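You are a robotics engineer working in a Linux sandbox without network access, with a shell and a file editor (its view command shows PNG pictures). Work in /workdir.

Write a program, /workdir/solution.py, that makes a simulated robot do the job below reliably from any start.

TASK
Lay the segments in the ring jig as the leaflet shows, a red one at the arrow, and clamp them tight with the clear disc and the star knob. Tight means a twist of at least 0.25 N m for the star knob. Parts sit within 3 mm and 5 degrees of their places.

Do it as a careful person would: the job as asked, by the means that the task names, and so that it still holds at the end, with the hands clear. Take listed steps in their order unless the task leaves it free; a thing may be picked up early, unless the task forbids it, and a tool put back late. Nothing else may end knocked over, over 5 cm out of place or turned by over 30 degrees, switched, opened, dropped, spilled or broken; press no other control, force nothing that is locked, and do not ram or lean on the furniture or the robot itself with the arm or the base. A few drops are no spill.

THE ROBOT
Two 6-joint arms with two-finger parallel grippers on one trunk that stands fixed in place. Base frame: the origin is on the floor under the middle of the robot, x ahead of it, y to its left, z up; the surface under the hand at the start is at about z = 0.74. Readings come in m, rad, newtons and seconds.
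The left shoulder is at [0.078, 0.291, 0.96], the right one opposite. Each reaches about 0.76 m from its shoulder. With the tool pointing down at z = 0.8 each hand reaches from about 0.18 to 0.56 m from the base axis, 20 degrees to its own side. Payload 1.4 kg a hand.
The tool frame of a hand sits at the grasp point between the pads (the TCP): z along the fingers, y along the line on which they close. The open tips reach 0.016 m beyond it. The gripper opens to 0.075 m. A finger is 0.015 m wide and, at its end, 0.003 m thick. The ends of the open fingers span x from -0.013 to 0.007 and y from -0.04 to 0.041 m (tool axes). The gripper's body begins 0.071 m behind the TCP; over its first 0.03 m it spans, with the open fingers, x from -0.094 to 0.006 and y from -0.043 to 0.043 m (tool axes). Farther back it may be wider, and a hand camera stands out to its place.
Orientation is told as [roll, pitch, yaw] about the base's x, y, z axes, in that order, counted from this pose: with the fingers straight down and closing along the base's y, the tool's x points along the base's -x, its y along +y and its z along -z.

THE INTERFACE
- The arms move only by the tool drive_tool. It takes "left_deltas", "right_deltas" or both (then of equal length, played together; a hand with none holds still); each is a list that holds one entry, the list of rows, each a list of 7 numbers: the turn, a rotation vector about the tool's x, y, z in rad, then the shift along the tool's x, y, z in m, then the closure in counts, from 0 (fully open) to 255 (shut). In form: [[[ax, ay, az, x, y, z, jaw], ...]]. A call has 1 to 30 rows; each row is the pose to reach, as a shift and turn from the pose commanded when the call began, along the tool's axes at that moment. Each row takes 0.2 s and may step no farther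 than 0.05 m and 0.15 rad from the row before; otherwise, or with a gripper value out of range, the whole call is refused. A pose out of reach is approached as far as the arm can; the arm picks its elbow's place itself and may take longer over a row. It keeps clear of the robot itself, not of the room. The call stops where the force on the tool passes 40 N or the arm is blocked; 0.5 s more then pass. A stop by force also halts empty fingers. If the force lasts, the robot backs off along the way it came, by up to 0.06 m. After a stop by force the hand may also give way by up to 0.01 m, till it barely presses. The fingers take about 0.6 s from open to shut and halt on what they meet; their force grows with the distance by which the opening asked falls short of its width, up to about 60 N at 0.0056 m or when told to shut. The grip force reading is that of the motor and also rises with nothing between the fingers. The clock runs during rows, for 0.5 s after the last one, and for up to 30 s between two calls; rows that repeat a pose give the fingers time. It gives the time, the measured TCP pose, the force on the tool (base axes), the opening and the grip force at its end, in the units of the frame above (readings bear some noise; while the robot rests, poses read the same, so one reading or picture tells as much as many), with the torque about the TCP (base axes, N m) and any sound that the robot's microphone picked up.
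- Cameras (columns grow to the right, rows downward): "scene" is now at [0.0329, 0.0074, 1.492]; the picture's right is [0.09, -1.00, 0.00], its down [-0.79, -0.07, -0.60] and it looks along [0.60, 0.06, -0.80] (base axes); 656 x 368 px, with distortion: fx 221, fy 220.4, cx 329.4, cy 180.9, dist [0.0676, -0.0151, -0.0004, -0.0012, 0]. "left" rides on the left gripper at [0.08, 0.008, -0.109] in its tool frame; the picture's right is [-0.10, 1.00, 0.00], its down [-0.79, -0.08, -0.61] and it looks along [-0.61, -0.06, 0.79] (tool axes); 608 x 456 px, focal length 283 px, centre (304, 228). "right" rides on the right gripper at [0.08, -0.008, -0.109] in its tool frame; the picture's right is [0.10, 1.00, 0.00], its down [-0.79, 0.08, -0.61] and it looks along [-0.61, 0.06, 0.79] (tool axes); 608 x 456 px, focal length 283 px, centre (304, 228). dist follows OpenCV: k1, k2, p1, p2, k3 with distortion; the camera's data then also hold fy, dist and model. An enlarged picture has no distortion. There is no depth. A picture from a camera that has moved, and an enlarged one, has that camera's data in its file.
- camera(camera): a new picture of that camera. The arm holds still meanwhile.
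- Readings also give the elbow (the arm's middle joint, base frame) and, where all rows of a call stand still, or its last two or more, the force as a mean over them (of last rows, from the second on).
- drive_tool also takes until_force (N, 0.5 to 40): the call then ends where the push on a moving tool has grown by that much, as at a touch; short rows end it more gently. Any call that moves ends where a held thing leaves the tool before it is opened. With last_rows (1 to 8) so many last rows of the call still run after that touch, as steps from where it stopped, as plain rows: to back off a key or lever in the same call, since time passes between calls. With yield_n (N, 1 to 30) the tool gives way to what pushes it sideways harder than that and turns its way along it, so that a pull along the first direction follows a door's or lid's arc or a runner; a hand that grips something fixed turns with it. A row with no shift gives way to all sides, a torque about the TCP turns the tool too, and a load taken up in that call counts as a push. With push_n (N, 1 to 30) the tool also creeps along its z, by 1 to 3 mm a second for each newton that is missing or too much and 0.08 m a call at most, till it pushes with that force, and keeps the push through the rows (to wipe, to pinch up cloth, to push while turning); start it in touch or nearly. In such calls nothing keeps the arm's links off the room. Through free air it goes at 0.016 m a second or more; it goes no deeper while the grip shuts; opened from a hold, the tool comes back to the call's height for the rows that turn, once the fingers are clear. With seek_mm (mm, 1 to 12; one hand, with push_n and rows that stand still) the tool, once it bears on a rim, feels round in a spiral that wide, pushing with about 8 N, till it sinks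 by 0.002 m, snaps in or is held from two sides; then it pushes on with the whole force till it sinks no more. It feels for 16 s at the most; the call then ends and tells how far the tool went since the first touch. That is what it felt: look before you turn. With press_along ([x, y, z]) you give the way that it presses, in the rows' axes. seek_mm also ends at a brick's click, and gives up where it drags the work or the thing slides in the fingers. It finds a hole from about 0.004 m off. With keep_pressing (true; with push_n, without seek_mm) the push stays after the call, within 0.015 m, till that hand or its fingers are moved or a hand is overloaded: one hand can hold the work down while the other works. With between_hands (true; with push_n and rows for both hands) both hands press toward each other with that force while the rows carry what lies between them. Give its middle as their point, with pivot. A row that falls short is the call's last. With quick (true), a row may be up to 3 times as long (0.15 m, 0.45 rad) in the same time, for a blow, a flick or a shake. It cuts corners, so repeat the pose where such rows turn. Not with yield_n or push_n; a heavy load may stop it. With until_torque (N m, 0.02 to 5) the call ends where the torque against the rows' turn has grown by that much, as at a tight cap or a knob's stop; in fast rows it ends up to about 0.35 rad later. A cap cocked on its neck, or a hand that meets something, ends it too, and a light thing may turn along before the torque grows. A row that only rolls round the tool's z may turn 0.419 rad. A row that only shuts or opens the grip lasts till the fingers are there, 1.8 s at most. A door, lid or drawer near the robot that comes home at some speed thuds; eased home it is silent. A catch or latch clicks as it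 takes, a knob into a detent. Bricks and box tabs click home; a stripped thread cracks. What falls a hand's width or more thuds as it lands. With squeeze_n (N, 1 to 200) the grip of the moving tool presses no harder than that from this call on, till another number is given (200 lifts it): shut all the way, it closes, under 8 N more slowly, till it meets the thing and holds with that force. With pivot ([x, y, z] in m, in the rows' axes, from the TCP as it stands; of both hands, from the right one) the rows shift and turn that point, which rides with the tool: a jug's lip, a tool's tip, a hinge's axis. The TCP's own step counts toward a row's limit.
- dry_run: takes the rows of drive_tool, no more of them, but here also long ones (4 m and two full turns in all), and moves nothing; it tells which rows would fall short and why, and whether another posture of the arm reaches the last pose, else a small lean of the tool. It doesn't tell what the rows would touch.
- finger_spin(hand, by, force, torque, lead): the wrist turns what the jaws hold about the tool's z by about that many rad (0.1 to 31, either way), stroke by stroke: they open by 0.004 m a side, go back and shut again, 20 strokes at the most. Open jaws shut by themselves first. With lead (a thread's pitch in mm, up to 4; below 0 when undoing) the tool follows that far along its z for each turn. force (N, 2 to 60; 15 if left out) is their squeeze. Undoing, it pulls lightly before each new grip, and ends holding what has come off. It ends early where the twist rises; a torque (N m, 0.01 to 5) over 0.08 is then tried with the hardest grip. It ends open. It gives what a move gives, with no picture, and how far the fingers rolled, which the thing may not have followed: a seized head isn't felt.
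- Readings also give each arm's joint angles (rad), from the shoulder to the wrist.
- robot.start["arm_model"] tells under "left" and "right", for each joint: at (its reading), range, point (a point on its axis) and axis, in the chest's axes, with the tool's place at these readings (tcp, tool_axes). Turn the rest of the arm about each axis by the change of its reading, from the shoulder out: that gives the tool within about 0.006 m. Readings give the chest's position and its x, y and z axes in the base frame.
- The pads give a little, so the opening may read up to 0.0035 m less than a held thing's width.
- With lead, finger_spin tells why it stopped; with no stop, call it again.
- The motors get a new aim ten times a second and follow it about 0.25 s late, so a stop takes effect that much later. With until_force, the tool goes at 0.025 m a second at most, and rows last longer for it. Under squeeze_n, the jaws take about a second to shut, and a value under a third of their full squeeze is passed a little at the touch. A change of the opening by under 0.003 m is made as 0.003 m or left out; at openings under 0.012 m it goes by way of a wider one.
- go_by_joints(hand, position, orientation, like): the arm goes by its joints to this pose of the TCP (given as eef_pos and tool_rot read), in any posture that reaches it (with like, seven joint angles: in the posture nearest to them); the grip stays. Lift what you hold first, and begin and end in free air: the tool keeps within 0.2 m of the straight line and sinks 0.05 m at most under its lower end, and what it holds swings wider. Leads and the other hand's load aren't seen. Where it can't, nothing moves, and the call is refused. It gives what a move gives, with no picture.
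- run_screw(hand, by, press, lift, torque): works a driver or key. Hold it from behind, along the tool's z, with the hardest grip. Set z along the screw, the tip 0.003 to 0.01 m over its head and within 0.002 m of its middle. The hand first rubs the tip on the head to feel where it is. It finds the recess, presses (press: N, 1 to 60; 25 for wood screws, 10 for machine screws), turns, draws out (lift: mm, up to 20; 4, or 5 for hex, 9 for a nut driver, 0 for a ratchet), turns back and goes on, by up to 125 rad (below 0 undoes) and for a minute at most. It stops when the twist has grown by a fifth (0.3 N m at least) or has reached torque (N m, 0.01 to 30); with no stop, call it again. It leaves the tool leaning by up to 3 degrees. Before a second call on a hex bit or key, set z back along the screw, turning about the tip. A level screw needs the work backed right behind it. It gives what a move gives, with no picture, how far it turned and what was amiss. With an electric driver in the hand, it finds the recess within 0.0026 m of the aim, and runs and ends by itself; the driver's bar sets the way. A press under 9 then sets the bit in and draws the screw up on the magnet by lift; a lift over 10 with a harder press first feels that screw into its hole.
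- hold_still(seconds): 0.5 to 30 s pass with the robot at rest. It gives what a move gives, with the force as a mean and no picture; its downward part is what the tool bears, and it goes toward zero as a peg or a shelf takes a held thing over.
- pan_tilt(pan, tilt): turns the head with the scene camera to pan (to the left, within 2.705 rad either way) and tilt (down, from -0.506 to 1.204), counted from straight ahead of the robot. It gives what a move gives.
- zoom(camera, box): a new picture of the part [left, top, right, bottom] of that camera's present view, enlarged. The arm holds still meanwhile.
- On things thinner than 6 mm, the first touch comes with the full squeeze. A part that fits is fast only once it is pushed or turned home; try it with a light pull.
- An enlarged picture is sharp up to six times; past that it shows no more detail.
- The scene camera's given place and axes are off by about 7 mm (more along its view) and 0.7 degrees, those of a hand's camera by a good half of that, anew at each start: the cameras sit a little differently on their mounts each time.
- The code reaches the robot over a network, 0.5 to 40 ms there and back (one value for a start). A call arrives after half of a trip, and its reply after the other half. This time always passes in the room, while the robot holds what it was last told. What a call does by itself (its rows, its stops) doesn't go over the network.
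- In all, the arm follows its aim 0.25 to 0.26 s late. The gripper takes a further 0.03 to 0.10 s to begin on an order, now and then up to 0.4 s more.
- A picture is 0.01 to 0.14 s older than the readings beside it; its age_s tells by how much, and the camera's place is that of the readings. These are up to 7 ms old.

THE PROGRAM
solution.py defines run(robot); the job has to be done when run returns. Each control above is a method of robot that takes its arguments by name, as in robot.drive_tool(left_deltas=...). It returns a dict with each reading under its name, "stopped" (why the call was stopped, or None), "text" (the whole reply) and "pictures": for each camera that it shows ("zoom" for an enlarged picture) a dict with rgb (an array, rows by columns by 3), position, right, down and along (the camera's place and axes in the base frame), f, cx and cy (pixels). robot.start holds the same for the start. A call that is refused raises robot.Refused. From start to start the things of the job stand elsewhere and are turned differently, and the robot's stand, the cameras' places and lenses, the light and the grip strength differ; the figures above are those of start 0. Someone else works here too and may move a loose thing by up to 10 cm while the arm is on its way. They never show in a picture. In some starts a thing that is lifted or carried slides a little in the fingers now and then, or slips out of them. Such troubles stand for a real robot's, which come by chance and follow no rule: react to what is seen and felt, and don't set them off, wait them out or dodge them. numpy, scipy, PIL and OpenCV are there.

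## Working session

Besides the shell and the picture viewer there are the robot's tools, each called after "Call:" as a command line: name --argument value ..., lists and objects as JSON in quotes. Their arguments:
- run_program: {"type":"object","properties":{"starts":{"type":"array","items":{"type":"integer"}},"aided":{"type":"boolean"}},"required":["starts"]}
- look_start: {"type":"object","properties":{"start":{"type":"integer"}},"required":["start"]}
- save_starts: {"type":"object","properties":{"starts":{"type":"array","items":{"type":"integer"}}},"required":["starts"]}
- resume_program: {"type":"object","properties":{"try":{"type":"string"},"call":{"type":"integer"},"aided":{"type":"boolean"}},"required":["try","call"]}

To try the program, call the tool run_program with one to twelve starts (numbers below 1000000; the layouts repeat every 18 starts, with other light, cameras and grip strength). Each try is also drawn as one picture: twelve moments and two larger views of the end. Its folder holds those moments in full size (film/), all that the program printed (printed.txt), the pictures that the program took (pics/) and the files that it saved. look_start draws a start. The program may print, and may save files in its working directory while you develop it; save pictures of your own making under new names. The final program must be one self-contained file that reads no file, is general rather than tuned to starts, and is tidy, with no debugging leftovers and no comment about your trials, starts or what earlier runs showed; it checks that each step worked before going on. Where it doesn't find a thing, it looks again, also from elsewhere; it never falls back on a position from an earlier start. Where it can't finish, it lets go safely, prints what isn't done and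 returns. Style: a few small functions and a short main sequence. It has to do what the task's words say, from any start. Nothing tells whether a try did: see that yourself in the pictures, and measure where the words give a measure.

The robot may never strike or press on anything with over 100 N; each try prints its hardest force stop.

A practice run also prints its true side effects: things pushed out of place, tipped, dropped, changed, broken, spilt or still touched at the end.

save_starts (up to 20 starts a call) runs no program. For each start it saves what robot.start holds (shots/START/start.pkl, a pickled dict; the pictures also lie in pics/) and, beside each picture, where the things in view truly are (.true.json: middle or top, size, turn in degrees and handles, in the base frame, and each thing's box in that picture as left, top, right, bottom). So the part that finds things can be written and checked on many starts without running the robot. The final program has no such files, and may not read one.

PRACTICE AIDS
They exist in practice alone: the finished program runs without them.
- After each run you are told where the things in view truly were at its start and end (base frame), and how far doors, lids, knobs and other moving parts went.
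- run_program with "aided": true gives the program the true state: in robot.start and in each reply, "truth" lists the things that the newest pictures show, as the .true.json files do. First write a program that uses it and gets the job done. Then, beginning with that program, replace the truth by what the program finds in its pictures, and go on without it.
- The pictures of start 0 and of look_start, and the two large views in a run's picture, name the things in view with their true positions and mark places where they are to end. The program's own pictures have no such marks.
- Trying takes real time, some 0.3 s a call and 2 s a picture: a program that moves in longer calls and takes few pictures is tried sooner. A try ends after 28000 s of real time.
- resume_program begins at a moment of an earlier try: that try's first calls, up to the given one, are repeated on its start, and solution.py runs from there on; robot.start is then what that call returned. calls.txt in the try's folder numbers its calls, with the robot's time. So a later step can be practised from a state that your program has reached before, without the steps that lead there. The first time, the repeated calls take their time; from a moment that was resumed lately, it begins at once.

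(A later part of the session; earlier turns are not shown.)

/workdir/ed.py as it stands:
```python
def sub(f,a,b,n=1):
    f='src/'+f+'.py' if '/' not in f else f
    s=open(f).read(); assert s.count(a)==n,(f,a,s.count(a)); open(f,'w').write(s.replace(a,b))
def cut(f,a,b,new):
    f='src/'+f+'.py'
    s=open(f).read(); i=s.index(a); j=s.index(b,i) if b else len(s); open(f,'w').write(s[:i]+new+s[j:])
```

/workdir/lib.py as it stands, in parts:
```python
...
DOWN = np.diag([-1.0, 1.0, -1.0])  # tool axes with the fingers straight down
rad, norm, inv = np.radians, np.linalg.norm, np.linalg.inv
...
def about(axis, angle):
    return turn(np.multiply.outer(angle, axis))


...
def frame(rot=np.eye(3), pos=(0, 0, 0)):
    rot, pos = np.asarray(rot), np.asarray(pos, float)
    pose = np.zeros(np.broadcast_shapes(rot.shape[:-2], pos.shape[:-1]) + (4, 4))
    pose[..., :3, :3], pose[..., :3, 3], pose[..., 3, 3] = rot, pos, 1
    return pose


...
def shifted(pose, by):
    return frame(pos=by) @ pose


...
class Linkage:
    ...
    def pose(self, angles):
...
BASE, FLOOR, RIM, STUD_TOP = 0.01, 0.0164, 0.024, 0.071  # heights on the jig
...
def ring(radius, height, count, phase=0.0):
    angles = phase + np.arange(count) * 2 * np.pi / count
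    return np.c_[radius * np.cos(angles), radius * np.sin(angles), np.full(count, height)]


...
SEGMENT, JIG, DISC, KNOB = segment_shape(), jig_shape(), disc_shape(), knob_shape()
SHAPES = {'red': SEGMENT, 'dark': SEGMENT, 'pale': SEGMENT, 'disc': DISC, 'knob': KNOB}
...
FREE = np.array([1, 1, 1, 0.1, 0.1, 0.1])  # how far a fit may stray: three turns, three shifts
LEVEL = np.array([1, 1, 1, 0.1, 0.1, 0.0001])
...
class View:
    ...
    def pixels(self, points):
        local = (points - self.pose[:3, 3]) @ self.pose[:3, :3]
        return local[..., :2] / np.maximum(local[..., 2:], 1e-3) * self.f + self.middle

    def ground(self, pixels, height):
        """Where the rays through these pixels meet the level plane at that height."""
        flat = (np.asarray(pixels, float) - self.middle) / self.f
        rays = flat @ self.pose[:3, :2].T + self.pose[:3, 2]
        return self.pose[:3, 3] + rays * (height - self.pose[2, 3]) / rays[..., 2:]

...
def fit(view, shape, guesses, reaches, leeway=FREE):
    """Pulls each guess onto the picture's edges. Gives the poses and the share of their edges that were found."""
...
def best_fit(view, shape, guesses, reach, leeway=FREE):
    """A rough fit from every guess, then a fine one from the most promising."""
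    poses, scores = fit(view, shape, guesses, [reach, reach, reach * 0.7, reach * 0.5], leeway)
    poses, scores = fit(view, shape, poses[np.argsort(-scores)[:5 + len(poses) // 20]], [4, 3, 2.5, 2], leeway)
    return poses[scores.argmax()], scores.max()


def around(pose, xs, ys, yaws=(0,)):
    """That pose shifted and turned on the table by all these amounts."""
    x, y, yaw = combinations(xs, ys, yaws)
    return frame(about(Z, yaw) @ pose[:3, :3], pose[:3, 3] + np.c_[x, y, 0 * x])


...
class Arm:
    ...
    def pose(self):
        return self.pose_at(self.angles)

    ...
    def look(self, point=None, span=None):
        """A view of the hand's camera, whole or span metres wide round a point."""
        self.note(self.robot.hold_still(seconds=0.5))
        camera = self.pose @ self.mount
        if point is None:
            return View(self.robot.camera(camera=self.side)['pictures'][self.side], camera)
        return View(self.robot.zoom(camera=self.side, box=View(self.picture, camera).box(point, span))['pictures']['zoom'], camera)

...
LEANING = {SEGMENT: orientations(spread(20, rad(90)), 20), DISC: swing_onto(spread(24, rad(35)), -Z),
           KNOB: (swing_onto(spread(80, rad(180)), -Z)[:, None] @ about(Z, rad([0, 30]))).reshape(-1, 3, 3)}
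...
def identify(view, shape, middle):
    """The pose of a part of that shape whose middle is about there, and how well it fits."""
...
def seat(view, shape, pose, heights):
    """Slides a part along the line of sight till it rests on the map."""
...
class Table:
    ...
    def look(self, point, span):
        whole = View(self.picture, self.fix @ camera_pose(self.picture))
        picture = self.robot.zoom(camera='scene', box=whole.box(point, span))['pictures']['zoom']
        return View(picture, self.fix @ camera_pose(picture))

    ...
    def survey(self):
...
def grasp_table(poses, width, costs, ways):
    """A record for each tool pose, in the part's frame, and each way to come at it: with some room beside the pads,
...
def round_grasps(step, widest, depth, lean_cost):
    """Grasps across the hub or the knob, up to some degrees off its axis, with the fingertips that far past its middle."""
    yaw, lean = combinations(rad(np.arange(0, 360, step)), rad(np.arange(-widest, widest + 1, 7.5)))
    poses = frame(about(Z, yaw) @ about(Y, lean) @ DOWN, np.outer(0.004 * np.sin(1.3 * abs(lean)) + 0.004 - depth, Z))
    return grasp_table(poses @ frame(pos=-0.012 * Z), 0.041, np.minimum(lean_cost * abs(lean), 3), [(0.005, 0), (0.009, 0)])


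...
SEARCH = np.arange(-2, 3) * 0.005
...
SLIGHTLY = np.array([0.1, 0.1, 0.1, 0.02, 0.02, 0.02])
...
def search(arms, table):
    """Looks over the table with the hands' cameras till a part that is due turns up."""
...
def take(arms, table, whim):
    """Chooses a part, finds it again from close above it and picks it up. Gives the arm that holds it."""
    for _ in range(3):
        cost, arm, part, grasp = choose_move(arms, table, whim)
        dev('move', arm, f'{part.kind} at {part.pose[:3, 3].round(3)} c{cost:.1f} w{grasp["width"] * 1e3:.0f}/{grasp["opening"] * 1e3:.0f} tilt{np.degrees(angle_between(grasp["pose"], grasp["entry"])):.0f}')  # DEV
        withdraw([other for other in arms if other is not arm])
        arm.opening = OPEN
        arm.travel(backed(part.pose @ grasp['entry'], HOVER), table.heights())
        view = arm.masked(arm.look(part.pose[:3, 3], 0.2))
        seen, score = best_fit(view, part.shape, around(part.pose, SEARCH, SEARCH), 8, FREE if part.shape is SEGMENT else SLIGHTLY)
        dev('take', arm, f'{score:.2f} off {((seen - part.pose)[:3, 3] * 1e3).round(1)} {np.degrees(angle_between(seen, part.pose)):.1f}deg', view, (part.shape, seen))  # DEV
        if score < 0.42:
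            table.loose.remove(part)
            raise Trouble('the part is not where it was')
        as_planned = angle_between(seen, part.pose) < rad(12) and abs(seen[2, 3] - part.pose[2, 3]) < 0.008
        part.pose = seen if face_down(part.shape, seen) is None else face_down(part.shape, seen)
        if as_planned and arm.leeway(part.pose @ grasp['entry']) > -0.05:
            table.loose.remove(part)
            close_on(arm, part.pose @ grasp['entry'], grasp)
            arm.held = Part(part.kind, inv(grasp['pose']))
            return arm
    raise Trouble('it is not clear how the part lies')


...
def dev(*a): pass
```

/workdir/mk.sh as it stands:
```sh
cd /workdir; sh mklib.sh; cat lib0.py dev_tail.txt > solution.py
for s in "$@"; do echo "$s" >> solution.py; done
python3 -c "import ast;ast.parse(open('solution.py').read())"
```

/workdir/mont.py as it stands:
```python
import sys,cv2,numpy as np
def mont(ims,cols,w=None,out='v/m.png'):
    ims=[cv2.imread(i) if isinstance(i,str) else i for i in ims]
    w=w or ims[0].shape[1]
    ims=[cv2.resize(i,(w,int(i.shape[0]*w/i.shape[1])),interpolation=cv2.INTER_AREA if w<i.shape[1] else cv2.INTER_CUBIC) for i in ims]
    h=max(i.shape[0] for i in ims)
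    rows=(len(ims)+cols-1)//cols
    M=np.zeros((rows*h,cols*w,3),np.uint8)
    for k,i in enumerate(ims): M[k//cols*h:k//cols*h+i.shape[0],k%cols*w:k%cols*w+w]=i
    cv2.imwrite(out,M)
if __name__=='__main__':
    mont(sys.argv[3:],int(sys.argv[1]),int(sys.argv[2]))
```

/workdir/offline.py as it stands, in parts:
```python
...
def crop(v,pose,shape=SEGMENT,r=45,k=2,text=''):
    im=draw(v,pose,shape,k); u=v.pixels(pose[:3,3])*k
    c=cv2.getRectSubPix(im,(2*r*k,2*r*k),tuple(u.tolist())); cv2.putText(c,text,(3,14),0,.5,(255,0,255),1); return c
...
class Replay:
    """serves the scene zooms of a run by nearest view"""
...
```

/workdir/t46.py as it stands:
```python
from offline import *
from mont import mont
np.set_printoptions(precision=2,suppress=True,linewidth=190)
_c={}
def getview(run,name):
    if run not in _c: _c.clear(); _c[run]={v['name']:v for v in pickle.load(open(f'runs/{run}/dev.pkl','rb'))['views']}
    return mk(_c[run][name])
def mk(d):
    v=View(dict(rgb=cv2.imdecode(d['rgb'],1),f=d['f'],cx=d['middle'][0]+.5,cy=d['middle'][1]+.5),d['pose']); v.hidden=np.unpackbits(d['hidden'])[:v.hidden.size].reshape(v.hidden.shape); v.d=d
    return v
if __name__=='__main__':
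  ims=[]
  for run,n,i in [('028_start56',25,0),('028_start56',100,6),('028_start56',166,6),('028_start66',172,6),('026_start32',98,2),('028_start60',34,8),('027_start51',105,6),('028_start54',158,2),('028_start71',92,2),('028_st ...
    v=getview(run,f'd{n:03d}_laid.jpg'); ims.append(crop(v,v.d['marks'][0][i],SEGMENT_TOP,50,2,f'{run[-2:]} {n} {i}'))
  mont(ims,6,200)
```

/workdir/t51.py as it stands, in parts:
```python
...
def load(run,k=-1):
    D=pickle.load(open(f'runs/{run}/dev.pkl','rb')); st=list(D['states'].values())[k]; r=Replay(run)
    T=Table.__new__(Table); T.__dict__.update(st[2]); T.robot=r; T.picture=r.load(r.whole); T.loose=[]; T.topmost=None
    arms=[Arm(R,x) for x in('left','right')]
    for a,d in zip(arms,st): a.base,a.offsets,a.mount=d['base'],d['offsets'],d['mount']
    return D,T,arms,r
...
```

```bash
cd /workdir; for r in 030_start61 032_start65; do grep -v "topmost\| jig \| state" runs/$r/dev.txt | sed 's/filled \[.*\] loose//' | cut -c1-120 | head -60; echo; done; head -12 runs/031_start66/dev.txt | cut -c1-140; python3 mont.py 3 500 $(ls runs/031_start66/*take.jpg | head -3) $(ls runs/030_start61/*take.jpg | head -6)
```

```text
[734 0s] survey   K 
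[734 0s] move r knob at [ 0.427 -0.218  0.752] c18.6 w41/59 tilt0 
[738 1000s] take r 0.58 off [-0.7 -2.1  1. ] 3.0deg d002_take.jpg
[741 1005s] grip r width 0.0410 miss [ 0.5 -0.1 -0. ] 
[744 1008s] hold r 0.50 moved [-4.9  0.6  5.3] 1.4deg d003_hold.jpg
[744 1008s] place r 0 100.00 
[755 1023s] survey   K 
[755 1023s] move l knob at [ 0.29  -0.034  0.762] c6.7 w41/59 tilt0 
[759 1031s] take l 0.42 off [ 0.6 -3.2 -4. ] 2.3deg d005_take.jpg
[759 1031s] TROUBLE  the part is not where it was 
[765 1036s] survey   K 
[765 1036s] move l knob at [ 0.29  -0.034  0.762] c8.3 w41/59 tilt0 
[769 1045s] take l 0.44 off [-1.  -1.7 -0.9] 4.3deg d007_take.jpg
[772 1050s] grip l width 0.0406 miss [-0.  -0.3 -0.3] 
[775 1053s] hold l 0.45 moved [ 1.1  0.3 -1.6] 5.8deg d008_hold.jpg
[775 1053s] place l 0 100.00 
[786 1067s] survey   K 
[786 1067s] move r knob at [0.328 0.002 0.751] c0.5 w41/59 tilt0 
[790 1077s] take r 0.71 off [-1.1  1.   0.2] 0.7deg d010_take.jpg
[793 1082s] grip r width 0.0411 miss [-1.1 -0.9 -1.8] 
[796 1084s] hold r 0.68 moved [-0.7  0.4 -2.5] 0.9deg d011_hold.jpg
[796 1084s] place r 13 0.19 
[800 1091s] hold r 0.65 moved [ 0.6 -0.1 -0.6] 0.3deg d012_hold.jpg
[804 1099s] hold r 0.69 moved [-0.   0.   0.1] 0.2deg d014_hold.jpg
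[804 1099s] above r [ 0.9 -1.2  9.7] 
[806 1104s] down r [ 0.2 -0.6  0.6] 
[808 1104s] seen r [ 0.7 -0.8  0.8] 
[815 1114s] survey    
[844 1150s] stroke r 0.0403 [0.1, 0.08, 0.09, 0.06, -0.02, 0.08, 0.07, 0.05, 0.02, 0.06, 0.09, 0.07, 0.1, 0.04, 0.08, 0.
[870 1183s] stroke r 0.0402 [0.06, 0.06, -0.03, 0.07, 0.06, 0.05, 0.08, 0.08, 0.05, 0.05, 0.1, 0.08, 0.04, 0.0, 0.05, 0.
[896 1216s] stroke r 0.041 [0.05, 0.09, 0.09, 0.04, 0.08, 0.09, 0.07, 0.05, 0.08, 0.04, 0.05, 0.07, 0.06, 0.06, 0.08, 0.
[922 1249s] stroke r 0.0406 [0.08, 0.06, 0.05, 0.05, 0.07, 0.07, 0.06, 0.09, 0.09, 0.07, 0.06, 0.06, 0.11, 0.07, 0.06, 0
[948 1283s] stroke r 0.0398 [0.08, 0.05, 0.08, 0.05, 0.03, 0.06, 0.04, 0.06, 0.11, 0.06, 0.06, 0.03, 0.06, 0.05, 0.04, 0
[974 1316s] stroke r 0.041 [0.0, 0.06, 0.07, 0.06, 0.06, 0.06, 0.03, 0.06, 0.07, 0.1, 0.06, 0.04, 0.05, 0.03, 0.07, 0.03
[1000 1349s] stroke r 0.0408 [0.06, 0.07, 0.06, 0.07, 0.04, 0.05, 0.1, 0.08, 0.08, 0.07, 0.08, 0.06, 0.05, 0.08, 0.06, 0
[1026 1382s] stroke r 0.0398 [0.03, 0.02, 0.04, 0.03, 0.05, 0.05, 0.06, 0.09, 0.03, 0.05, 0.04, 0.02, 0.08, 0.03, 0.04, 
[1052 1415s] stroke r 0.0408 [0.01, 0.02, 0.05, 0.04, 0.02, 0.04, 0.06, 0.03, 0.04, 0.08, 0.09, 0.06, 0.05, 0.03, 0.08, 
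[1078 1448s] stroke r 0.041 [0.0, 0.08, 0.02, 0.01, 0.09, 0.05, 0.09, 0.06, 0.04, 0.02, 0.04, 0.06, 0.1, 0.07, 0.08, 0.0
[1084 1463s] tight r 222 [0.06, 0.16, 0.14, 0.2, 0.24, 0.33, 0.32, 0.62] 0.06 
[1091 1472s] survey    

[760 0s] survey   K 
[760 0s] move r knob at [ 0.415 -0.148  0.762] c6.6 w41/59 tilt0 
[764 1054s] take r 0.40 off [ 9.9  1.5 -1.3] 4.3deg d001_take.jpg
[764 1054s] TROUBLE  the part is not where it was 
[771 1060s] survey   K 
[771 1060s] move l knob at [ 0.421 -0.154  0.771] c6.7 w41/59 tilt0 
[775 1074s] take l 0.45 off [  3.4  -5.7 -10.9] 2.5deg d002_take.jpg
[775 1074s] move l knob at [ 0.425 -0.16   0.761] c6.7 w41/59 tilt0 
[779 1077s] take l 0.49 off [0.4 0.5 0.3] 2.4deg d003_take.jpg
[782 1082s] grip l width 0.0408 miss [ 0.8  0.7 -1. ] 
[785 1085s] hold l 0.51 moved [-0.7 -0.3 -2.2] 2.1deg d004_hold.jpg
[785 1085s] place l 0 100.00 
[797 1100s] survey   K 
[797 1100s] move r knob at [ 0.332 -0.002  0.754] c0.6 w41/59 tilt0 
[801 1114s] take r 0.39 off [ -2.    2.  -12.1] 5.3deg d005_take.jpg
[801 1114s] TROUBLE  the part is not where it was 
[808 1120s] survey   K 
[808 1120s] move l knob at [ 0.329 -0.002  0.752] c17.1 w41/59 tilt0 
[812 1132s] take l 0.56 off [ 4.2 -6.7 -3.2] 2.4deg d006_take.jpg
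[815 1137s] grip l width 0.0408 miss [1.9 1.  1.3] 
[818 1139s] hold l 0.55 moved [-1.9  0.1  0.2] 3.3deg d007_hold.jpg
[818 1139s] place l 0 100.00 
[819 1141s] REPLY drive_tool stopped in row 4 (left hand): the held thing left the tool; the commanded pose is now the m
[819 1141s] TROUBLE  the left arm stopped: the part slipped out of its fingers 
[825 1145s] survey   K 
[825 1145s] move r knob at [0.338 0.056 0.751] c1.0 w41/59 tilt0 
[829 1155s] take r 0.76 off [-1.5  2.   0.6] 0.6deg d008_take.jpg
[835 1170s] grip r width 0.0410 miss [0.3 0.3 0.5] 
[838 1172s] hold r 0.70 moved [ 0.5  0.2 -0.1] 0.7deg d009_hold.jpg
[838 1172s] place r 17 0.32 
[842 1178s] hold r 0.68 moved [ 0.3  0.1 -0.3] 0.7deg d010_hold.jpg
[847 1189s] hold r 0.71 moved [ 0.1  0.  -0.1] 0.4deg d012_hold.jpg
[847 1189s] above r [1.  0.3 9.3] 
[848 1191s] down r [ 1.  -0.9 -0.6] 
[850 1192s] seen r [ 0.7 -0.7 -0.6] 
[857 1201s] survey    
[886 1238s] stroke r 0.041 [0.04, 0.03, 0.03, 0.04, 0.06, 0.06, 0.1, 0.07, 0.05, 0.03, 0.09, 0.05, 0.04, 0.04, 0.07, 0.0
[912 1272s] stroke r 0.04 [0.07, 0.08, 0.05, 0.08, 0.04, 0.06, 0.09, 0.06, 0.06, 0.07, 0.03, 0.06, 0.05, 0.1, 0.06, 0.07
[938 1305s] stroke r 0.0405 [0.05, 0.07, 0.05, 0.06, 0.07, 0.01, 0.11, 0.06, 0.03, 0.04, 0.05, 0.04, 0.07, 0.07, 0.03, 0
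[964 1338s] stroke r 0.041 [0.03, 0.09, 0.06, 0.04, 0.08, 0.06, 0.06, 0.08, 0.07, 0.09, 0.05, 0.05, 0.05, 0.02, 0.03, 0.
[990 1372s] stroke r 0.04 [0.07, 0.07, 0.06, 0.08, 0.04, 0.06, 0.06, 0.11, 0.05, 0.08, 0.07, 0.09, 0.07, 0.08, 0.11, 0.0
[1016 1405s] stroke r 0.0405 [0.05, 0.05, 0.09, 0.06, 0.05, 0.07, 0.06, 0.03, 0.09, 0.07, 0.07, 0.08, 0.11, 0.0, 0.04, 0
[1042 1438s] stroke r 0.041 [0.02, 0.07, 0.09, 0.04, 0.02, 0.07, 0.02, 0.07, 0.06, 0.08, 0.08, 0.07, 0.09, 0.07, 0.06, 0
[1068 1472s] stroke r 0.04 [0.09, 0.03, 0.05, 0.06, 0.04, 0.05, 0.06, 0.07, 0.09, 0.09, 0.09, 0.05, 0.04, 0.04, 0.04, 0.
[1094 1505s] stroke r 0.0403 [-0.01, 0.03, 0.06, 0.0, 0.03, 0.1, 0.04, 0.03, 0.03, -0.02, 0.04, 0.06, 0.06, -0.01, 0.02,
[1120 1538s] stroke r 0.0408 [0.07, 0.0, 0.04, 0.07, 0.04, 0.02, 0.06, 0.04, 0.06, 0.05, 0.03, 0.02, 0.05, 0.07, 0.08, 0
[1126 1552s] tight r 222 [0.08, 0.11, 0.09, 0.13, 0.22, 0.36, 0.49, 0.64] 0.06 
[1133 1561s] survey    

[796 0s] state
[798 0s] topmost  [('disc', 0.61, array([ 0.2,  0.3, 46.3])), ('knob', 0.26, array([-0.1, -0.3, 98.6]))] d001_topmost.jpg
[799 0s] survey  filled [0, 1, 2, 3, 4, 5, 6, 7, 8, 9, 10, 11] loose K 
[799 0s] move r knob at [ 0.438 -0.418  0.777] c5.9 w41/59 tilt0 
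[803 1069s] take r 0.38 off [-7.2 -0.6 13. ] 7.4deg d002_take.jpg
[803 1069s] TROUBLE  the part is not where it was 
[806 1074s] state
[808 1074s] topmost  [('disc', 0.62, array([ 0.2,  0.3, 46.4])), ('knob', 0.26, array([-0.2, -0.4, 98.4]))] d003_topmost.jpg
[809 1074s] survey  filled [0, 1, 2, 3, 4, 5, 6, 7, 8, 9, 10, 11] loose K 
[809 1074s] move r knob at [ 0.438 -0.418  0.777] c5.9 w41/59 tilt0 
[813 1082s] take r 0.35 off [-10.5  -2.8  18.3] 1.5deg d004_take.jpg
[813 1082s] TROUBLE  the part is not where it was 
```

View /workdir/v/m.png

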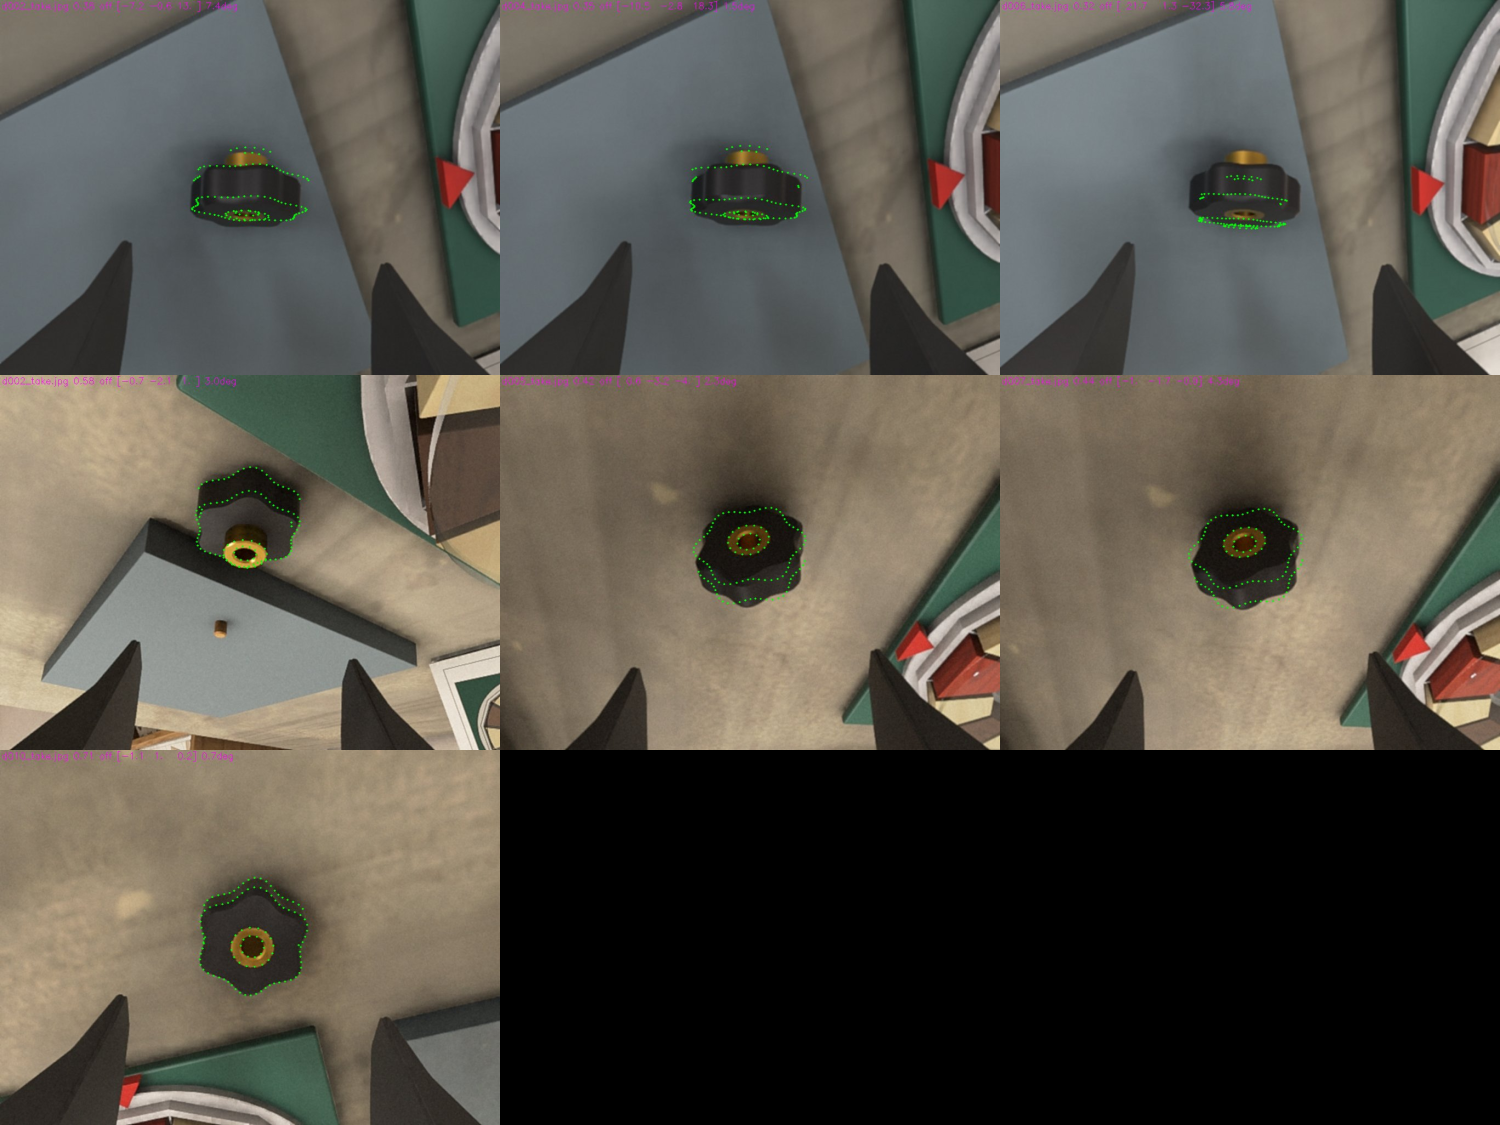

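```bash
cd /workdir && cat > t57.py <<'E'
from t46 import *
import re
ims=[]
for run in ('031_start66','030_start61','032_start65','026_start21','027_start40','027_start44'):
    D=pickle.load(open(f'runs/{run}/dev.pkl','rb')); L=open(f'runs/{run}/dev.txt').read().split('\n')
    for d in [d for d in D['views'] if 'take' in d['name']][:6 if run<'03' or run>'031z' or '030' in run else 5] if run>'03' else [d for d in D['views'] if 'take' in d['name']][-1:]:
        i=[i for i,l in enumerate(L) if d['name'] in l][0]; off=np.array(re.search(r'off \[(.*)\]',L[i]).group(1).split(),float)/1e3
        v=mk(d); p=shifted(d['marks'][0],-off); out=[]
        for spins,lee in (([0],SLIGHTLY),([0,20,-20],np.array([.1,.1,.1,.02,.02,.02])),([0,20,-20],np.array([.1,.1,.1,.02,.02,.002])),([0,20,-20],np.array([.3,.3,.3,.02,.02,.001]))):
            g=around(p,SEARCH,SEARCH)[:,None]@frame(about(Z,rad(spins)))
            q,s=best_fit(v,KNOB,g,8,lee); out.append(f'{s:.2f} {((q-p)[:3,3]*1e3).round(0)} {np.degrees(np.arccos(q[2,2]-1e-9)):.0f}')
        print(run,d['name'],' | '.join(out)); ims.append(crop(v,q,KNOB,100,2))
mont(ims,6,240)
E
python3 t57.py
```

```text
031_start66 d002_take.jpg 0.40 [-8. -4. 11.] 55 | 0.40 [-8. -4. 11.] 55 | 0.38 [-5. -0.  8.] 56 | 0.32 [-1.  1.  1.] 56
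031_start66 d004_take.jpg 0.36 [ 26.   0. -41.] 62 | 0.41 [-8. -5. 10.] 54 | 0.35 [-1.  1.  1.] 57 | 0.34 [-0.  1.  1.] 57
031_start66 d006_take.jpg 0.34 [-8.  4.  8.] 69 | 0.38 [-12.  -6.   3.] 69 | 0.38 [-11.  -6.   2.] 69 | 0.38 [-10.  -5.   1.] 69
031_start66 d008_take.jpg 0.33 [-11.  -3.  20.] 58 | 0.40 [-7. -1. 13.] 56 | 0.34 [-2.  0.  3.] 56 | 0.35 [-0.  1.  0.] 56
031_start66 d010_take.jpg 0.37 [ 10.  -9. -19.] 70 | 0.38 [ 11.  -2. -14.] 69 | 0.33 [-10.  -5.   3.] 66 | 0.32 [ 8.  3. -0.] 63
030_start61 d002_take.jpg 0.57 [-1. -2.  1.] 177 | 0.57 [-1. -2.  1.] 177 | 0.57 [-1. -2.  1.] 177 | 0.57 [-1. -2.  1.] 177
030_start61 d005_take.jpg 0.45 [ 0. -0. -0.] 89 | 0.62 [ 1. -1. -1.] 88 | 0.62 [ 1. -1. -1.] 88 | 0.63 [ 1. -1. -1.] 88
030_start61 d007_take.jpg 0.61 [-1. -2. -1.] 88 | 0.61 [-1. -1. -1.] 88 | 0.61 [-1. -2. -1.] 88 | 0.61 [-1. -2. -1.] 88
030_start61 d010_take.jpg 0.72 [-1.  1.  0.] 1 | 0.72 [-1.  1.  0.] 1 | 0.72 [-1.  1.  0.] 1 | 0.72 [-1.  1.  0.] 1
032_start65 d001_take.jpg 0.39 [10.  2. -1.] 91 | 0.63 [10.  1. -1.] 89 | 0.62 [10.  1. -1.] 89 | 0.63 [10.  1. -1.] 89
032_start65 d002_take.jpg 0.46 [  3.  -6. -11.] 89 | 0.46 [  3.  -6. -11.] 89 | 0.43 [ 4. -4. -9.] 90 | 0.41 [4. 5. 0.] 96
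032_start65 d003_take.jpg 0.50 [0. 0. 0.] 87 | 0.50 [0. 0. 0.] 87 | 0.49 [0. 0. 0.] 87 | 0.49 [0. 0. 0.] 87
032_start65 d005_take.jpg 0.39 [ -2.   2. -12.] 20 | 0.39 [ -2.   2. -12.] 20 | 0.39 [ -3.   2. -11.] 20 | 0.34 [-3.  1. -0.] 7
032_start65 d006_take.jpg 0.56 [ 4. -7. -3.] 180 | 0.56 [ 4. -7. -3.] 180 | 0.56 [ 4. -7. -3.] 180 | 0.54 [ 4. -6. -3.] 180
032_start65 d008_take.jpg 0.76 [-2.  2.  1.] 1 | 0.76 [-2.  2.  1.] 1 | 0.76 [-2.  2.  1.] 1 | 0.76 [-1.  2.  1.] 1
026_start21 d168_take.jpg 0.77 [-2. -1. -1.] 0 | 0.77 [-2. -1. -1.] 0 | 0.77 [-2. -1. -1.] 0 | 0.77 [-2. -1. -1.] 0
027_start40 d191_take.jpg 0.73 [-1. -0. -1.] 0 | 0.73 [-1. -0. -1.] 0 | 0.74 [-1. -0. -1.] 0 | 0.74 [-1. -0. -1.] 0
027_start44 d170_take.jpg 0.75 [-1. -3. -1.] 2 | 0.75 [-1. -3. -1.] 2 | 0.75 [-1. -3. -1.] 2 | 0.75 [-1. -3. -1.] 2
```

View /workdir/v/m.png

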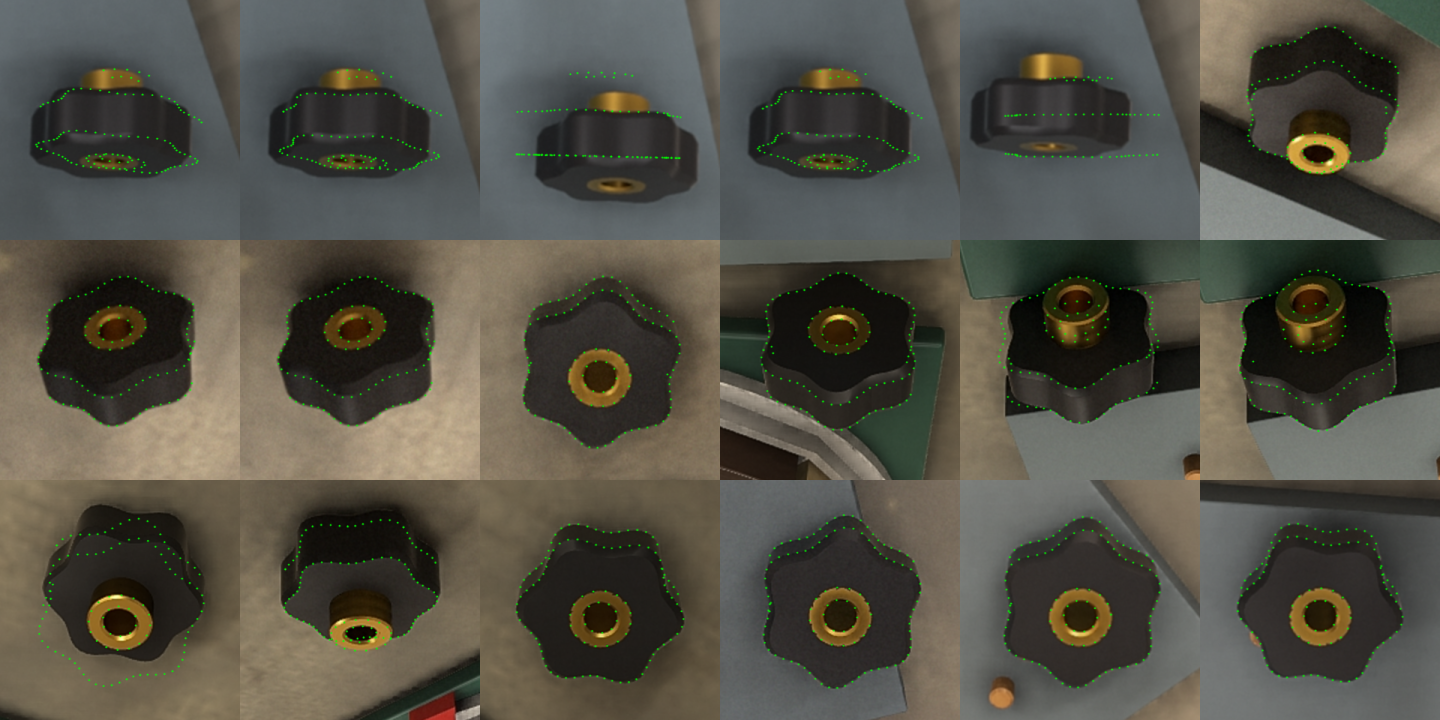

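```bash
cd /workdir && python3 - <<'E'
from ed import *
sub('h_plan','''    """Grasps across the hub or the knob, up to some degrees off its axis, with the fingertips that far past its middle."""''',
'''    """Grasps across the hub or the knob, up to some degrees off its axis, with the fingertips that far past its middle.
    Those from which the hand's camera would see it edge on cost more."""''')
sub('h_plan','''    return grasp_table(poses @ frame(pos=-0.012 * Z), 0.041, np.minimum(lean_cost * abs(lean), 3), [(0.005, 0), (0.009, 0)])''',
'''    costs = np.minimum(lean_cost * abs(lean), 3) + 4 * (abs(np.cos(lean - rad(24))) < 0.35)
    return grasp_table(poses @ frame(pos=-0.012 * Z), 0.041, costs, [(0.005, 0), (0.009, 0)])''')
sub('i_act','''        seen, score = best_fit(view, part.shape, around(part.pose, SEARCH, SEARCH), 8, FREE if part.shape is SEGMENT else SLIGHTLY)''',
'''        guesses = around(part.pose, SEARCH, SEARCH)[:, None] @ (LOOK_ALIKES if part.shape is KNOB else np.eye(4))
        seen, score = best_fit(view, part.shape, guesses, 8, FREE if part.shape is SEGMENT else SLIGHTLY)''')
sub('i_act','''BEVEL =''','''LOOK_ALIKES = np.concatenate([frame(about(Z, rad([0, 20, -20]))) @ side for side in (np.eye(4), frame(DOWN, 0.008 * Z))])  # of the knob
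BEVEL =''')
s=open('t57.py').read()
s=s.replace("(([0],SLIGHTLY),([0,20,-20],np.array([.1,.1,.1,.02,.02,.02])),([0,20,-20],np.array([.1,.1,.1,.02,.02,.002])),([0,20,-20],np.array([.3,.3,.3,.02,.02,.001])))","(([0],SLIGHTLY),)").replace("frame(about(Z,rad(spins)))","LOOK_ALIKES")
open('t57.py','w').write(s)
E
sh mk.sh; python3 t57.py | tail -13; python3 t51.py 028_start{66,61,65}
```

```text
030_start61 d002_take.jpg 0.57 [-1. -2.  1.] 177
030_start61 d005_take.jpg 0.62 [ 1. -1. -1.] 88
030_start61 d007_take.jpg 0.61 [-1. -1. -1.] 88
030_start61 d010_take.jpg 0.72 [-1.  1.  0.] 1
032_start65 d001_take.jpg 0.63 [10.  1. -1.] 89
032_start65 d002_take.jpg 0.57 [ 4.  5. -9.] 91
032_start65 d003_take.jpg 0.58 [ 1. 10.  2.] 91
032_start65 d005_take.jpg 0.64 [-4.  1. -0.] 179
032_start65 d006_take.jpg 0.56 [ 4. -7. -3.] 180
032_start65 d008_take.jpg 0.76 [-2.  2.  1.] 1
026_start21 d168_take.jpg 0.77 [-2. -1. -1.] 0
027_start40 d191_take.jpg 0.73 [-1. -0. -1.] 0
027_start44 d170_take.jpg 0.75 [-1. -3. -1.] 2
028_start66 12 disc 4s [('knob', [0.438, -0.418, 0.777], 58)] [('knob', 0.45)]
    knob right 7.6 0.041 0.059 lean 35.0 rel 90.0
028_start61 12 disc 3s [('knob', [0.426, -0.218, 0.752], 179)] [('knob', 0.65)]
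    knob right 18.6 0.041 0.059 lean 37.0 rel 142.0
028_start65 10 disc 7s [('knob', [0.424, -0.149, 0.762], 89)] [('knob', 0.46), ('knob', 0.39)]
    knob right 6.6 0.041 0.059 lean 29.0 rel 60.0
```

```bash
cd /workdir && grep "FORCED\| survey" runs/028_start65/dev.txt | sed -n '14,24p' | cut -c1-100; cat > t58.py <<'E'
from t51 import *
run='028_start65'; D=pickle.load(open(f'runs/{run}/dev.pkl','rb')); keys=list(D['states'])
r=Replay(run); W=[p['n'] for p in r.all if p['kind']=='zoom' and p['f']<700]; print(len(keys),len(W),keys[15:24],W[15:26])
ims=[]
for k in range(17,24):
    D,T,arms,r=load(run,k); r.since=W[k+2]; T.dev=[]; T.survey()
    print(keys[k],T.filled,T.topmost and T.topmost.kind,[(p.kind,p.pose[:3,3].round(3).tolist(),int(np.degrees(np.arccos(p.pose[2,2]-1e-9)))) for p in T.loose],[(k,round(float(c),2)) for k,c,_,_ in T.dev])
    ims.append(T.look(T.jig[:3,3]+RIM*Z,.38).rgb[...,::-1])
mont(ims,4,400)
E
(python3 t58.py > o1.txt 2>&1 & python3 t21.py 19 21 24 28 32 35 > o2.txt 2>&1; wait); cat o1.txt; cut -c1-700 o2.txt
```

```text
[468 629s] survey  filled [0, 1, 2, 4, 6, 8, 9, 10, 11] loose KDppp 
[489 655s] survey  filled [0, 1, 2, 4, 6, 8, 9, 10, 11] loose KDppp 
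[505 675s] FORCED row 4/9 at [ 0.474 -0.101  0.814]
[511 684s] survey  filled [0, 1, 2, 3, 4, 6, 8, 9, 10, 11] loose KDpp 
[527 706s] FORCED row 10/14 at [0.366 0.046 0.873]
[534 714s] survey  filled [0, 1, 2, 3, 4, 6, 8, 9, 10, 11] loose KDpp 
[557 745s] survey  filled [0, 1, 2, 3, 4, 6, 8, 9, 10, 11] loose KDpp 
[591 794s] survey  filled [0, 1, 2, 3, 4, 5, 6, 8, 9, 10, 11] loose KDp 
[613 823s] survey  filled [0, 1, 2, 3, 4, 5, 6, 8, 9, 10, 11] loose KDp 
[646 868s] survey  filled [0, 1, 2, 3, 4, 5, 6, 7, 8, 9, 10, 11] loose KD 
[662 887s] FORCED row 5/11 at [ 0.48  -0.048  0.855]
31 33 [530, 553, 588, 609, 644, 665, 718, 737, 756] [536, 559, 582, 606, 642, 664, 700, 721, 776, 795, 815]
588 [0, 1, 2, 3, 4, 5, 6, 8, 9, 10, 11] None [('knob', [0.438, -0.193, 0.769], 0), ('pale', [0.602, 0.191, 0.768], 0)] [('disc', 0.0), ('knob', 0.75), ('knob', 0.44), ('pale', 0.78)]
609 [0, 1, 2, 3, 4, 5, 6, 8, 9, 10, 11] None [('knob', [0.438, -0.193, 0.769], 0), ('pale', [0.339, 0.005, 0.75], 0)] [('disc', 0.0), ('knob', 0.75), ('knob', 0.4), ('pale', 0.71)]
644 [0, 1, 2, 3, 4, 5, 6, 7, 8, 9, 10, 11] None [('knob', [0.438, -0.193, 0.769], 0), ('disc', [0.514, -0.341, 0.769], 0)] [('knob', 0.75), ('disc', 0.71)]
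665 [0, 1, 3, 4, 5, 7, 8, 9, 10, 11] None [('knob', [0.438, -0.193, 0.769], 0)] [('knob', 0.75), ('knob', 0.4), ('knob', 0.41)]
718 [0, 1, 3, 4, 5, 7, 8, 9, 10, 11] disc [('knob', [0.438, -0.193, 0.769], 0)] [('knob', 0.75), ('knob', 0.36)]
737 [0, 1, 3, 4, 5, 7, 8, 9, 10, 11] disc [('knob', [0.424, -0.199, 0.769], 0)] [('knob', 0.75), ('knob', 0.39)]
756 [0, 1, 3, 4, 5, 7, 8, 9, 10, 11] disc [('knob', [0.416, -0.148, 0.762], 90)] [('knob', 0.41), ('knob', 0.36)]
19 19 13s rR c0.9 w30 l7>4(0.1) | rR c1.2 w30 l7>0(0.1) | rR c3.3 w30 l23>[0.32 0.02] | rR c0.9 w30 l0>8(0.1) | dR c0.8 w30 l7>2(0.0) | dL c4.8 w30 l33>[0.32 0.02] tip40 drop0 l20 | dR c0.9 w30 l8>6(0.1) | dL c5.0 w30 l33>[ 0.43 -0.06] tip40 drop0 l20 | dR c0.8 w30 l8>10(0.0) | pR c0.8 w30 l0>11(0.0) | pR c0.9 w30 l8>9(0.0) | pR c1.8 w30 l22>5(0.4) | pR c2.3 w30 l30>7(0.8) | pL c2.9 w30 l28>[0.32 0.  ] | pR c0.9 w30 l8>3(0.0) | pL c6.1 w20 l7>[0.32 0.  ] tip40 drop0 l50 | pR c0.8 w30 l0>1(0.0) | discR c0.1 w41 l0 | knobR c0.1 w41 l0
21 21 17s rR c1.7 w30 l23>8(0.4) | rR c1.8 w30 l23>4(0.4) | rR c4.5 w38 l30>[0.34 0.  ] tip12 drop0 l18 | rR c0.8 w30 l0>0(0.0) | dR c1.1 w30 l7>2(0.0) | dL c3.4 w30 l23>[0.34 0.  ] | dR c0.9 w30 l8>10(0.0) | dL c5.6 w30 l21>[ 0.29 -0.01] tip40 drop-0 l35 | dR c1.0 w30 l0>6(0.1) | pR c0.8 w30 l7>1(0.0) | pR c1.4 w30 l15>3(0.3) | pL c2.4 w30 l7>[0.34 0.  ] | pR c0.8 w30 l0>11(0.0) | pL c3.1 w30 l23>[0.34 0.  ] | pR c0.9 w30 l8>9(0.1) | pL c4.6 w30 l33>[0.34 0.  ] tip40 drop0 l20 | pR c0.9 w30 l8>5(0.1) | pL c6.1 w20 l23>[0.34 0.  ] tip40 drop0 l50 | pR c0.9 w30 l0>7(0.1) | discR c0.2 w41 l0 | knobR c0.1 w41 l0
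24 20 14s rR c1.7 w30 l22>0(0.4) | rR c1.8 w30 l23>8(0.4) | rL c6.5 w20 l15>[0.32 0.03] tip40 drop0 l50 | rR c1.0 w30 l8>4(0.0) | dR c0.9 w30 l8>2(0.1) | dL c2.4 w30 l0>[0.32 0.03] | dR c0.8 w30 l0>6(0.0) | dL c4.8 w30 l33>[0.32 0.03] tip40 drop0 l20 | dR c0.9 w30 l8>10(0.0) | pR c0.8 w30 l0>5(0.0) | pR c1.1 w30 l7>9(0.0) | pL c2.4 w30 l0>[0.32 0.  ] | pR c0.9 w30 l8>3(0.0) | pL c2.5 w30 l0>[0.32 0.  ] | pR c0.9 w30 l8>1(0.1) | pR c3.2 w30 l38>7(1.4) | pL c7.0 w20 l15>[0.46 0.  ] tip40 drop0 l50 | pR c1.0 w30 l8>11(0.1) | discR c0.1 w41 l0 | knobR c0.0 w41 l0
28 19 13s rL c1.5 w30 l15>0(0.5) | rL c1.7 w30 l22>8(0.5) | rL c9.2 w20 r6 TILT24 l24>[0.32 0.  ] tip40 drop-0 l50 | rR c0.9 w30 l7>4(0.1) | dL c1.1 w30 l0>10(0.3) | dL c2.5 w30 l7>[0.32 0.  ] | dR c0.9 w30 l8>2(0.0) | dL c6.5 w20 l15>[0.32 0.  ] tip40 drop0 l50 | dR c1.5 w30 l7>6(0.4) | pL c0.9 w30 l0>11(0.1) | pL c1.4 w30 l15>9(0.5) | pL c1.7 w30 l23>1(0.5) | pL c2.4 w30 l30>7(1.0) | pL c2.4 w30 l0>[0.32 0.  ] | pR c0.9 w30 l8>3(0.1) | pL c3.3 w30 l7>[0.32 0.  ] | pR c1.3 w30 l15>5(0.3) | discR c0.1 w41 l0 | knobR c0.2 w41 l0
32 20 15s rR c1.5 w30 l15>4(0.3) | rR c1.8 w30 l23>0(0.4) | rL c4.7 w30 l33>[0.34 0.  ] tip40 drop0 l20 | rR c0.9 w30 l8>8(0.1) | dR c0.9 w30 l8>10(0.0) | dL c2.4 w30 l0>[0.34 0.  ] | dR c0.8 w30 l8>2(0.0) | dL c3.2 w30 l23>[0.34 0.  ] | dR c1.0 w30 l8>6(0.2) | pR c0.8 w30 l8>11(0.0) | pR c2.4 w30 l30>5(0.8) | pR c2.4 w30 l30>1(0.8) | pR c4.9 w30 l21>[0.34 0.  ] tip40 drop-0 l35 | pR c0.9 w30 l8>9(0.1) | pL c5.5 w38 l30>[0.34 0.  ] tip40 drop0 l20 | pR c0.9 w30 l7>3(0.0) | pL c8.8 w30 r3 l48>[0.34 0.  ] | pR c0.9 w30 l8>7(0.1) | discR c0.2 w41 l0 | knobR c0.1 w41 l0
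35 19 13s rL c2.3 w30 l30>8(0.9) | rL c2.3 w30 l0>[0.34 0.  ] | rR c0.8 w30 l0>0(0.0) | rL c4.1 w30 l37>[0.34 0.  ] tip12 drop0 l26 | rR c0.9 w30 l8>4(0.1) | dL c2.3 w30 l22>10(1.1) | dL c4.7 w30 l33>[0.34 0.  ] tip40 drop0 l20 | dR c0.9 w30 l8>2(0.0) | dL c5.7 w38 l30>[0.34 0.  ] tip40 drop0 l20 | dR c1.0 w30 l7>6(0.2) | pR c0.8 w30 l8>3(0.0) | pL c2.1 w30 l15>11(1.0) | pL c2.2 w30 l23>9(1.2) | pL c2.4 w30 l30>1(1.0) | pL c2.3 w30 l0>[0.34 0.  ] | pR c0.9 w30 l8>5(0.1) | pL c3.0 w30 l38>7(1.4) | discR c0.1 w41 l0 | knobR c0.1 w41 l0
```

View /workdir/v/m.png

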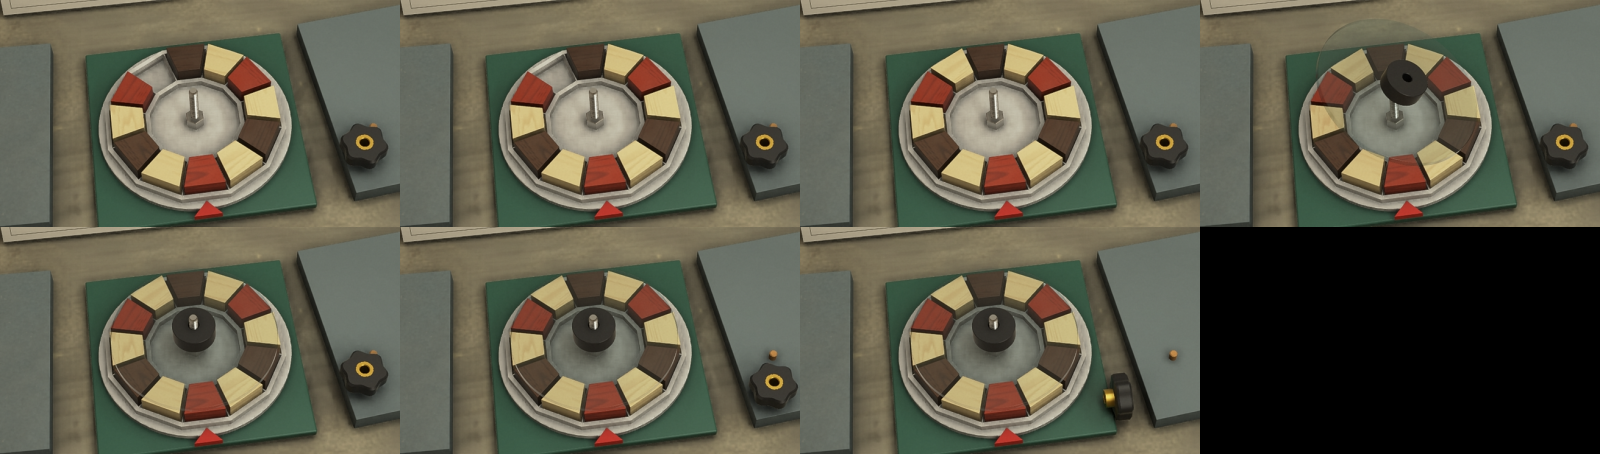

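```bash
cd /workdir && cat > t59.py <<'E'
from t51 import *
run='028_start65'; r=Replay(run); W=[p['n'] for p in r.all if p['kind']=='zoom' and p['f']<700]
D,T,arms,r=load(run,20); r.since=W[22]; T.dev=[]; T.survey()
t=[v for v in D['views'] if 'search' in v['name']][0]['truth']; t=t['things'] if isinstance(t,dict) else t; print([x['centre'] for x in t if 'disc' in x['name'] or 'jig' in x['name']],T.jig[:3,3]*1e3)
ims=[]
for k,sc,p,v in T.dev[1:]:
    ims.append(crop(v,p,SHAPES[k],100,2))
    m=p[:3,3]; q,s=identify(v,DISC,m); print(m*1e3,s,np.degrees(np.arccos(q[2,2]))); ims.append(crop(v,q,DISC,100,2))
    for lee in (LEVEL,FREE):
      for z in (0,.05):
        mm=v.ground(v.pixels(m),m[2]+z)
        q,s=best_fit(v,DISC,frame(LEANING[DISC],np.r_[[mm],mm+ring(.008,0,6)][:,None]),7,lee); q2,s2=fit(v,DISC,seat(v,DISC,q,T.fixed),[4,3,2],LEVEL)
        print('  ',lee[5],z,round(s,2),q[:3,3]*1e3,np.degrees(np.arccos(q[2,2])).round(),s2,q2[0,:3,3]*1e3); ims.append(crop(v,q,DISC,100,2))
mont(ims,6,260)
E
python3 t59.py
```

```text
[[0.48, -0.04, 0.775], [0.48, -0.049, 0.819]] [496.992 -44.63  740.   ]
[571.927 -46.914 759.999] 0.440209565160635 37.12485988080824
   0.0001 0 0.44 [566.537 -42.175 759.999] 37.0 [0.389] [536.509 -39.841 800.498]
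   0.0001 0.05 0.42 [528.86  -42.491 810.   ] 36.0 [0.396] [536.984 -42.847 799.   ]
   0.1 0 0.41 [538.65  -41.1   797.169] 36.0 [0.405] [536.886 -41.048 799.669]
   0.1 0.05 0.38 [609.076 -46.82  697.484] 21.0 [0.329] [574.751 -44.445 747.484]
[530.357 -46.317 760.   ] 0.3264676091893782 37.714959024504935
   0.0001 0 0.33 [522.002 -43.659 760.001] 38.0 [0.312] [487.989 -41.074 810.   ]
   0.0001 0.05 0.27 [489.444 -45.353 809.999] 33.0 [0.264] [478.256 -44.929 826.498]
   0.1 0 0.33 [491.682 -41.837 804.49 ] 39.0 [0.307] [476.755 -40.411 826.489]
   0.1 0.05 0.31 [534.055 -46.808 767.719] 31.0 [0.222] [499.758 -44.215 817.719]
```

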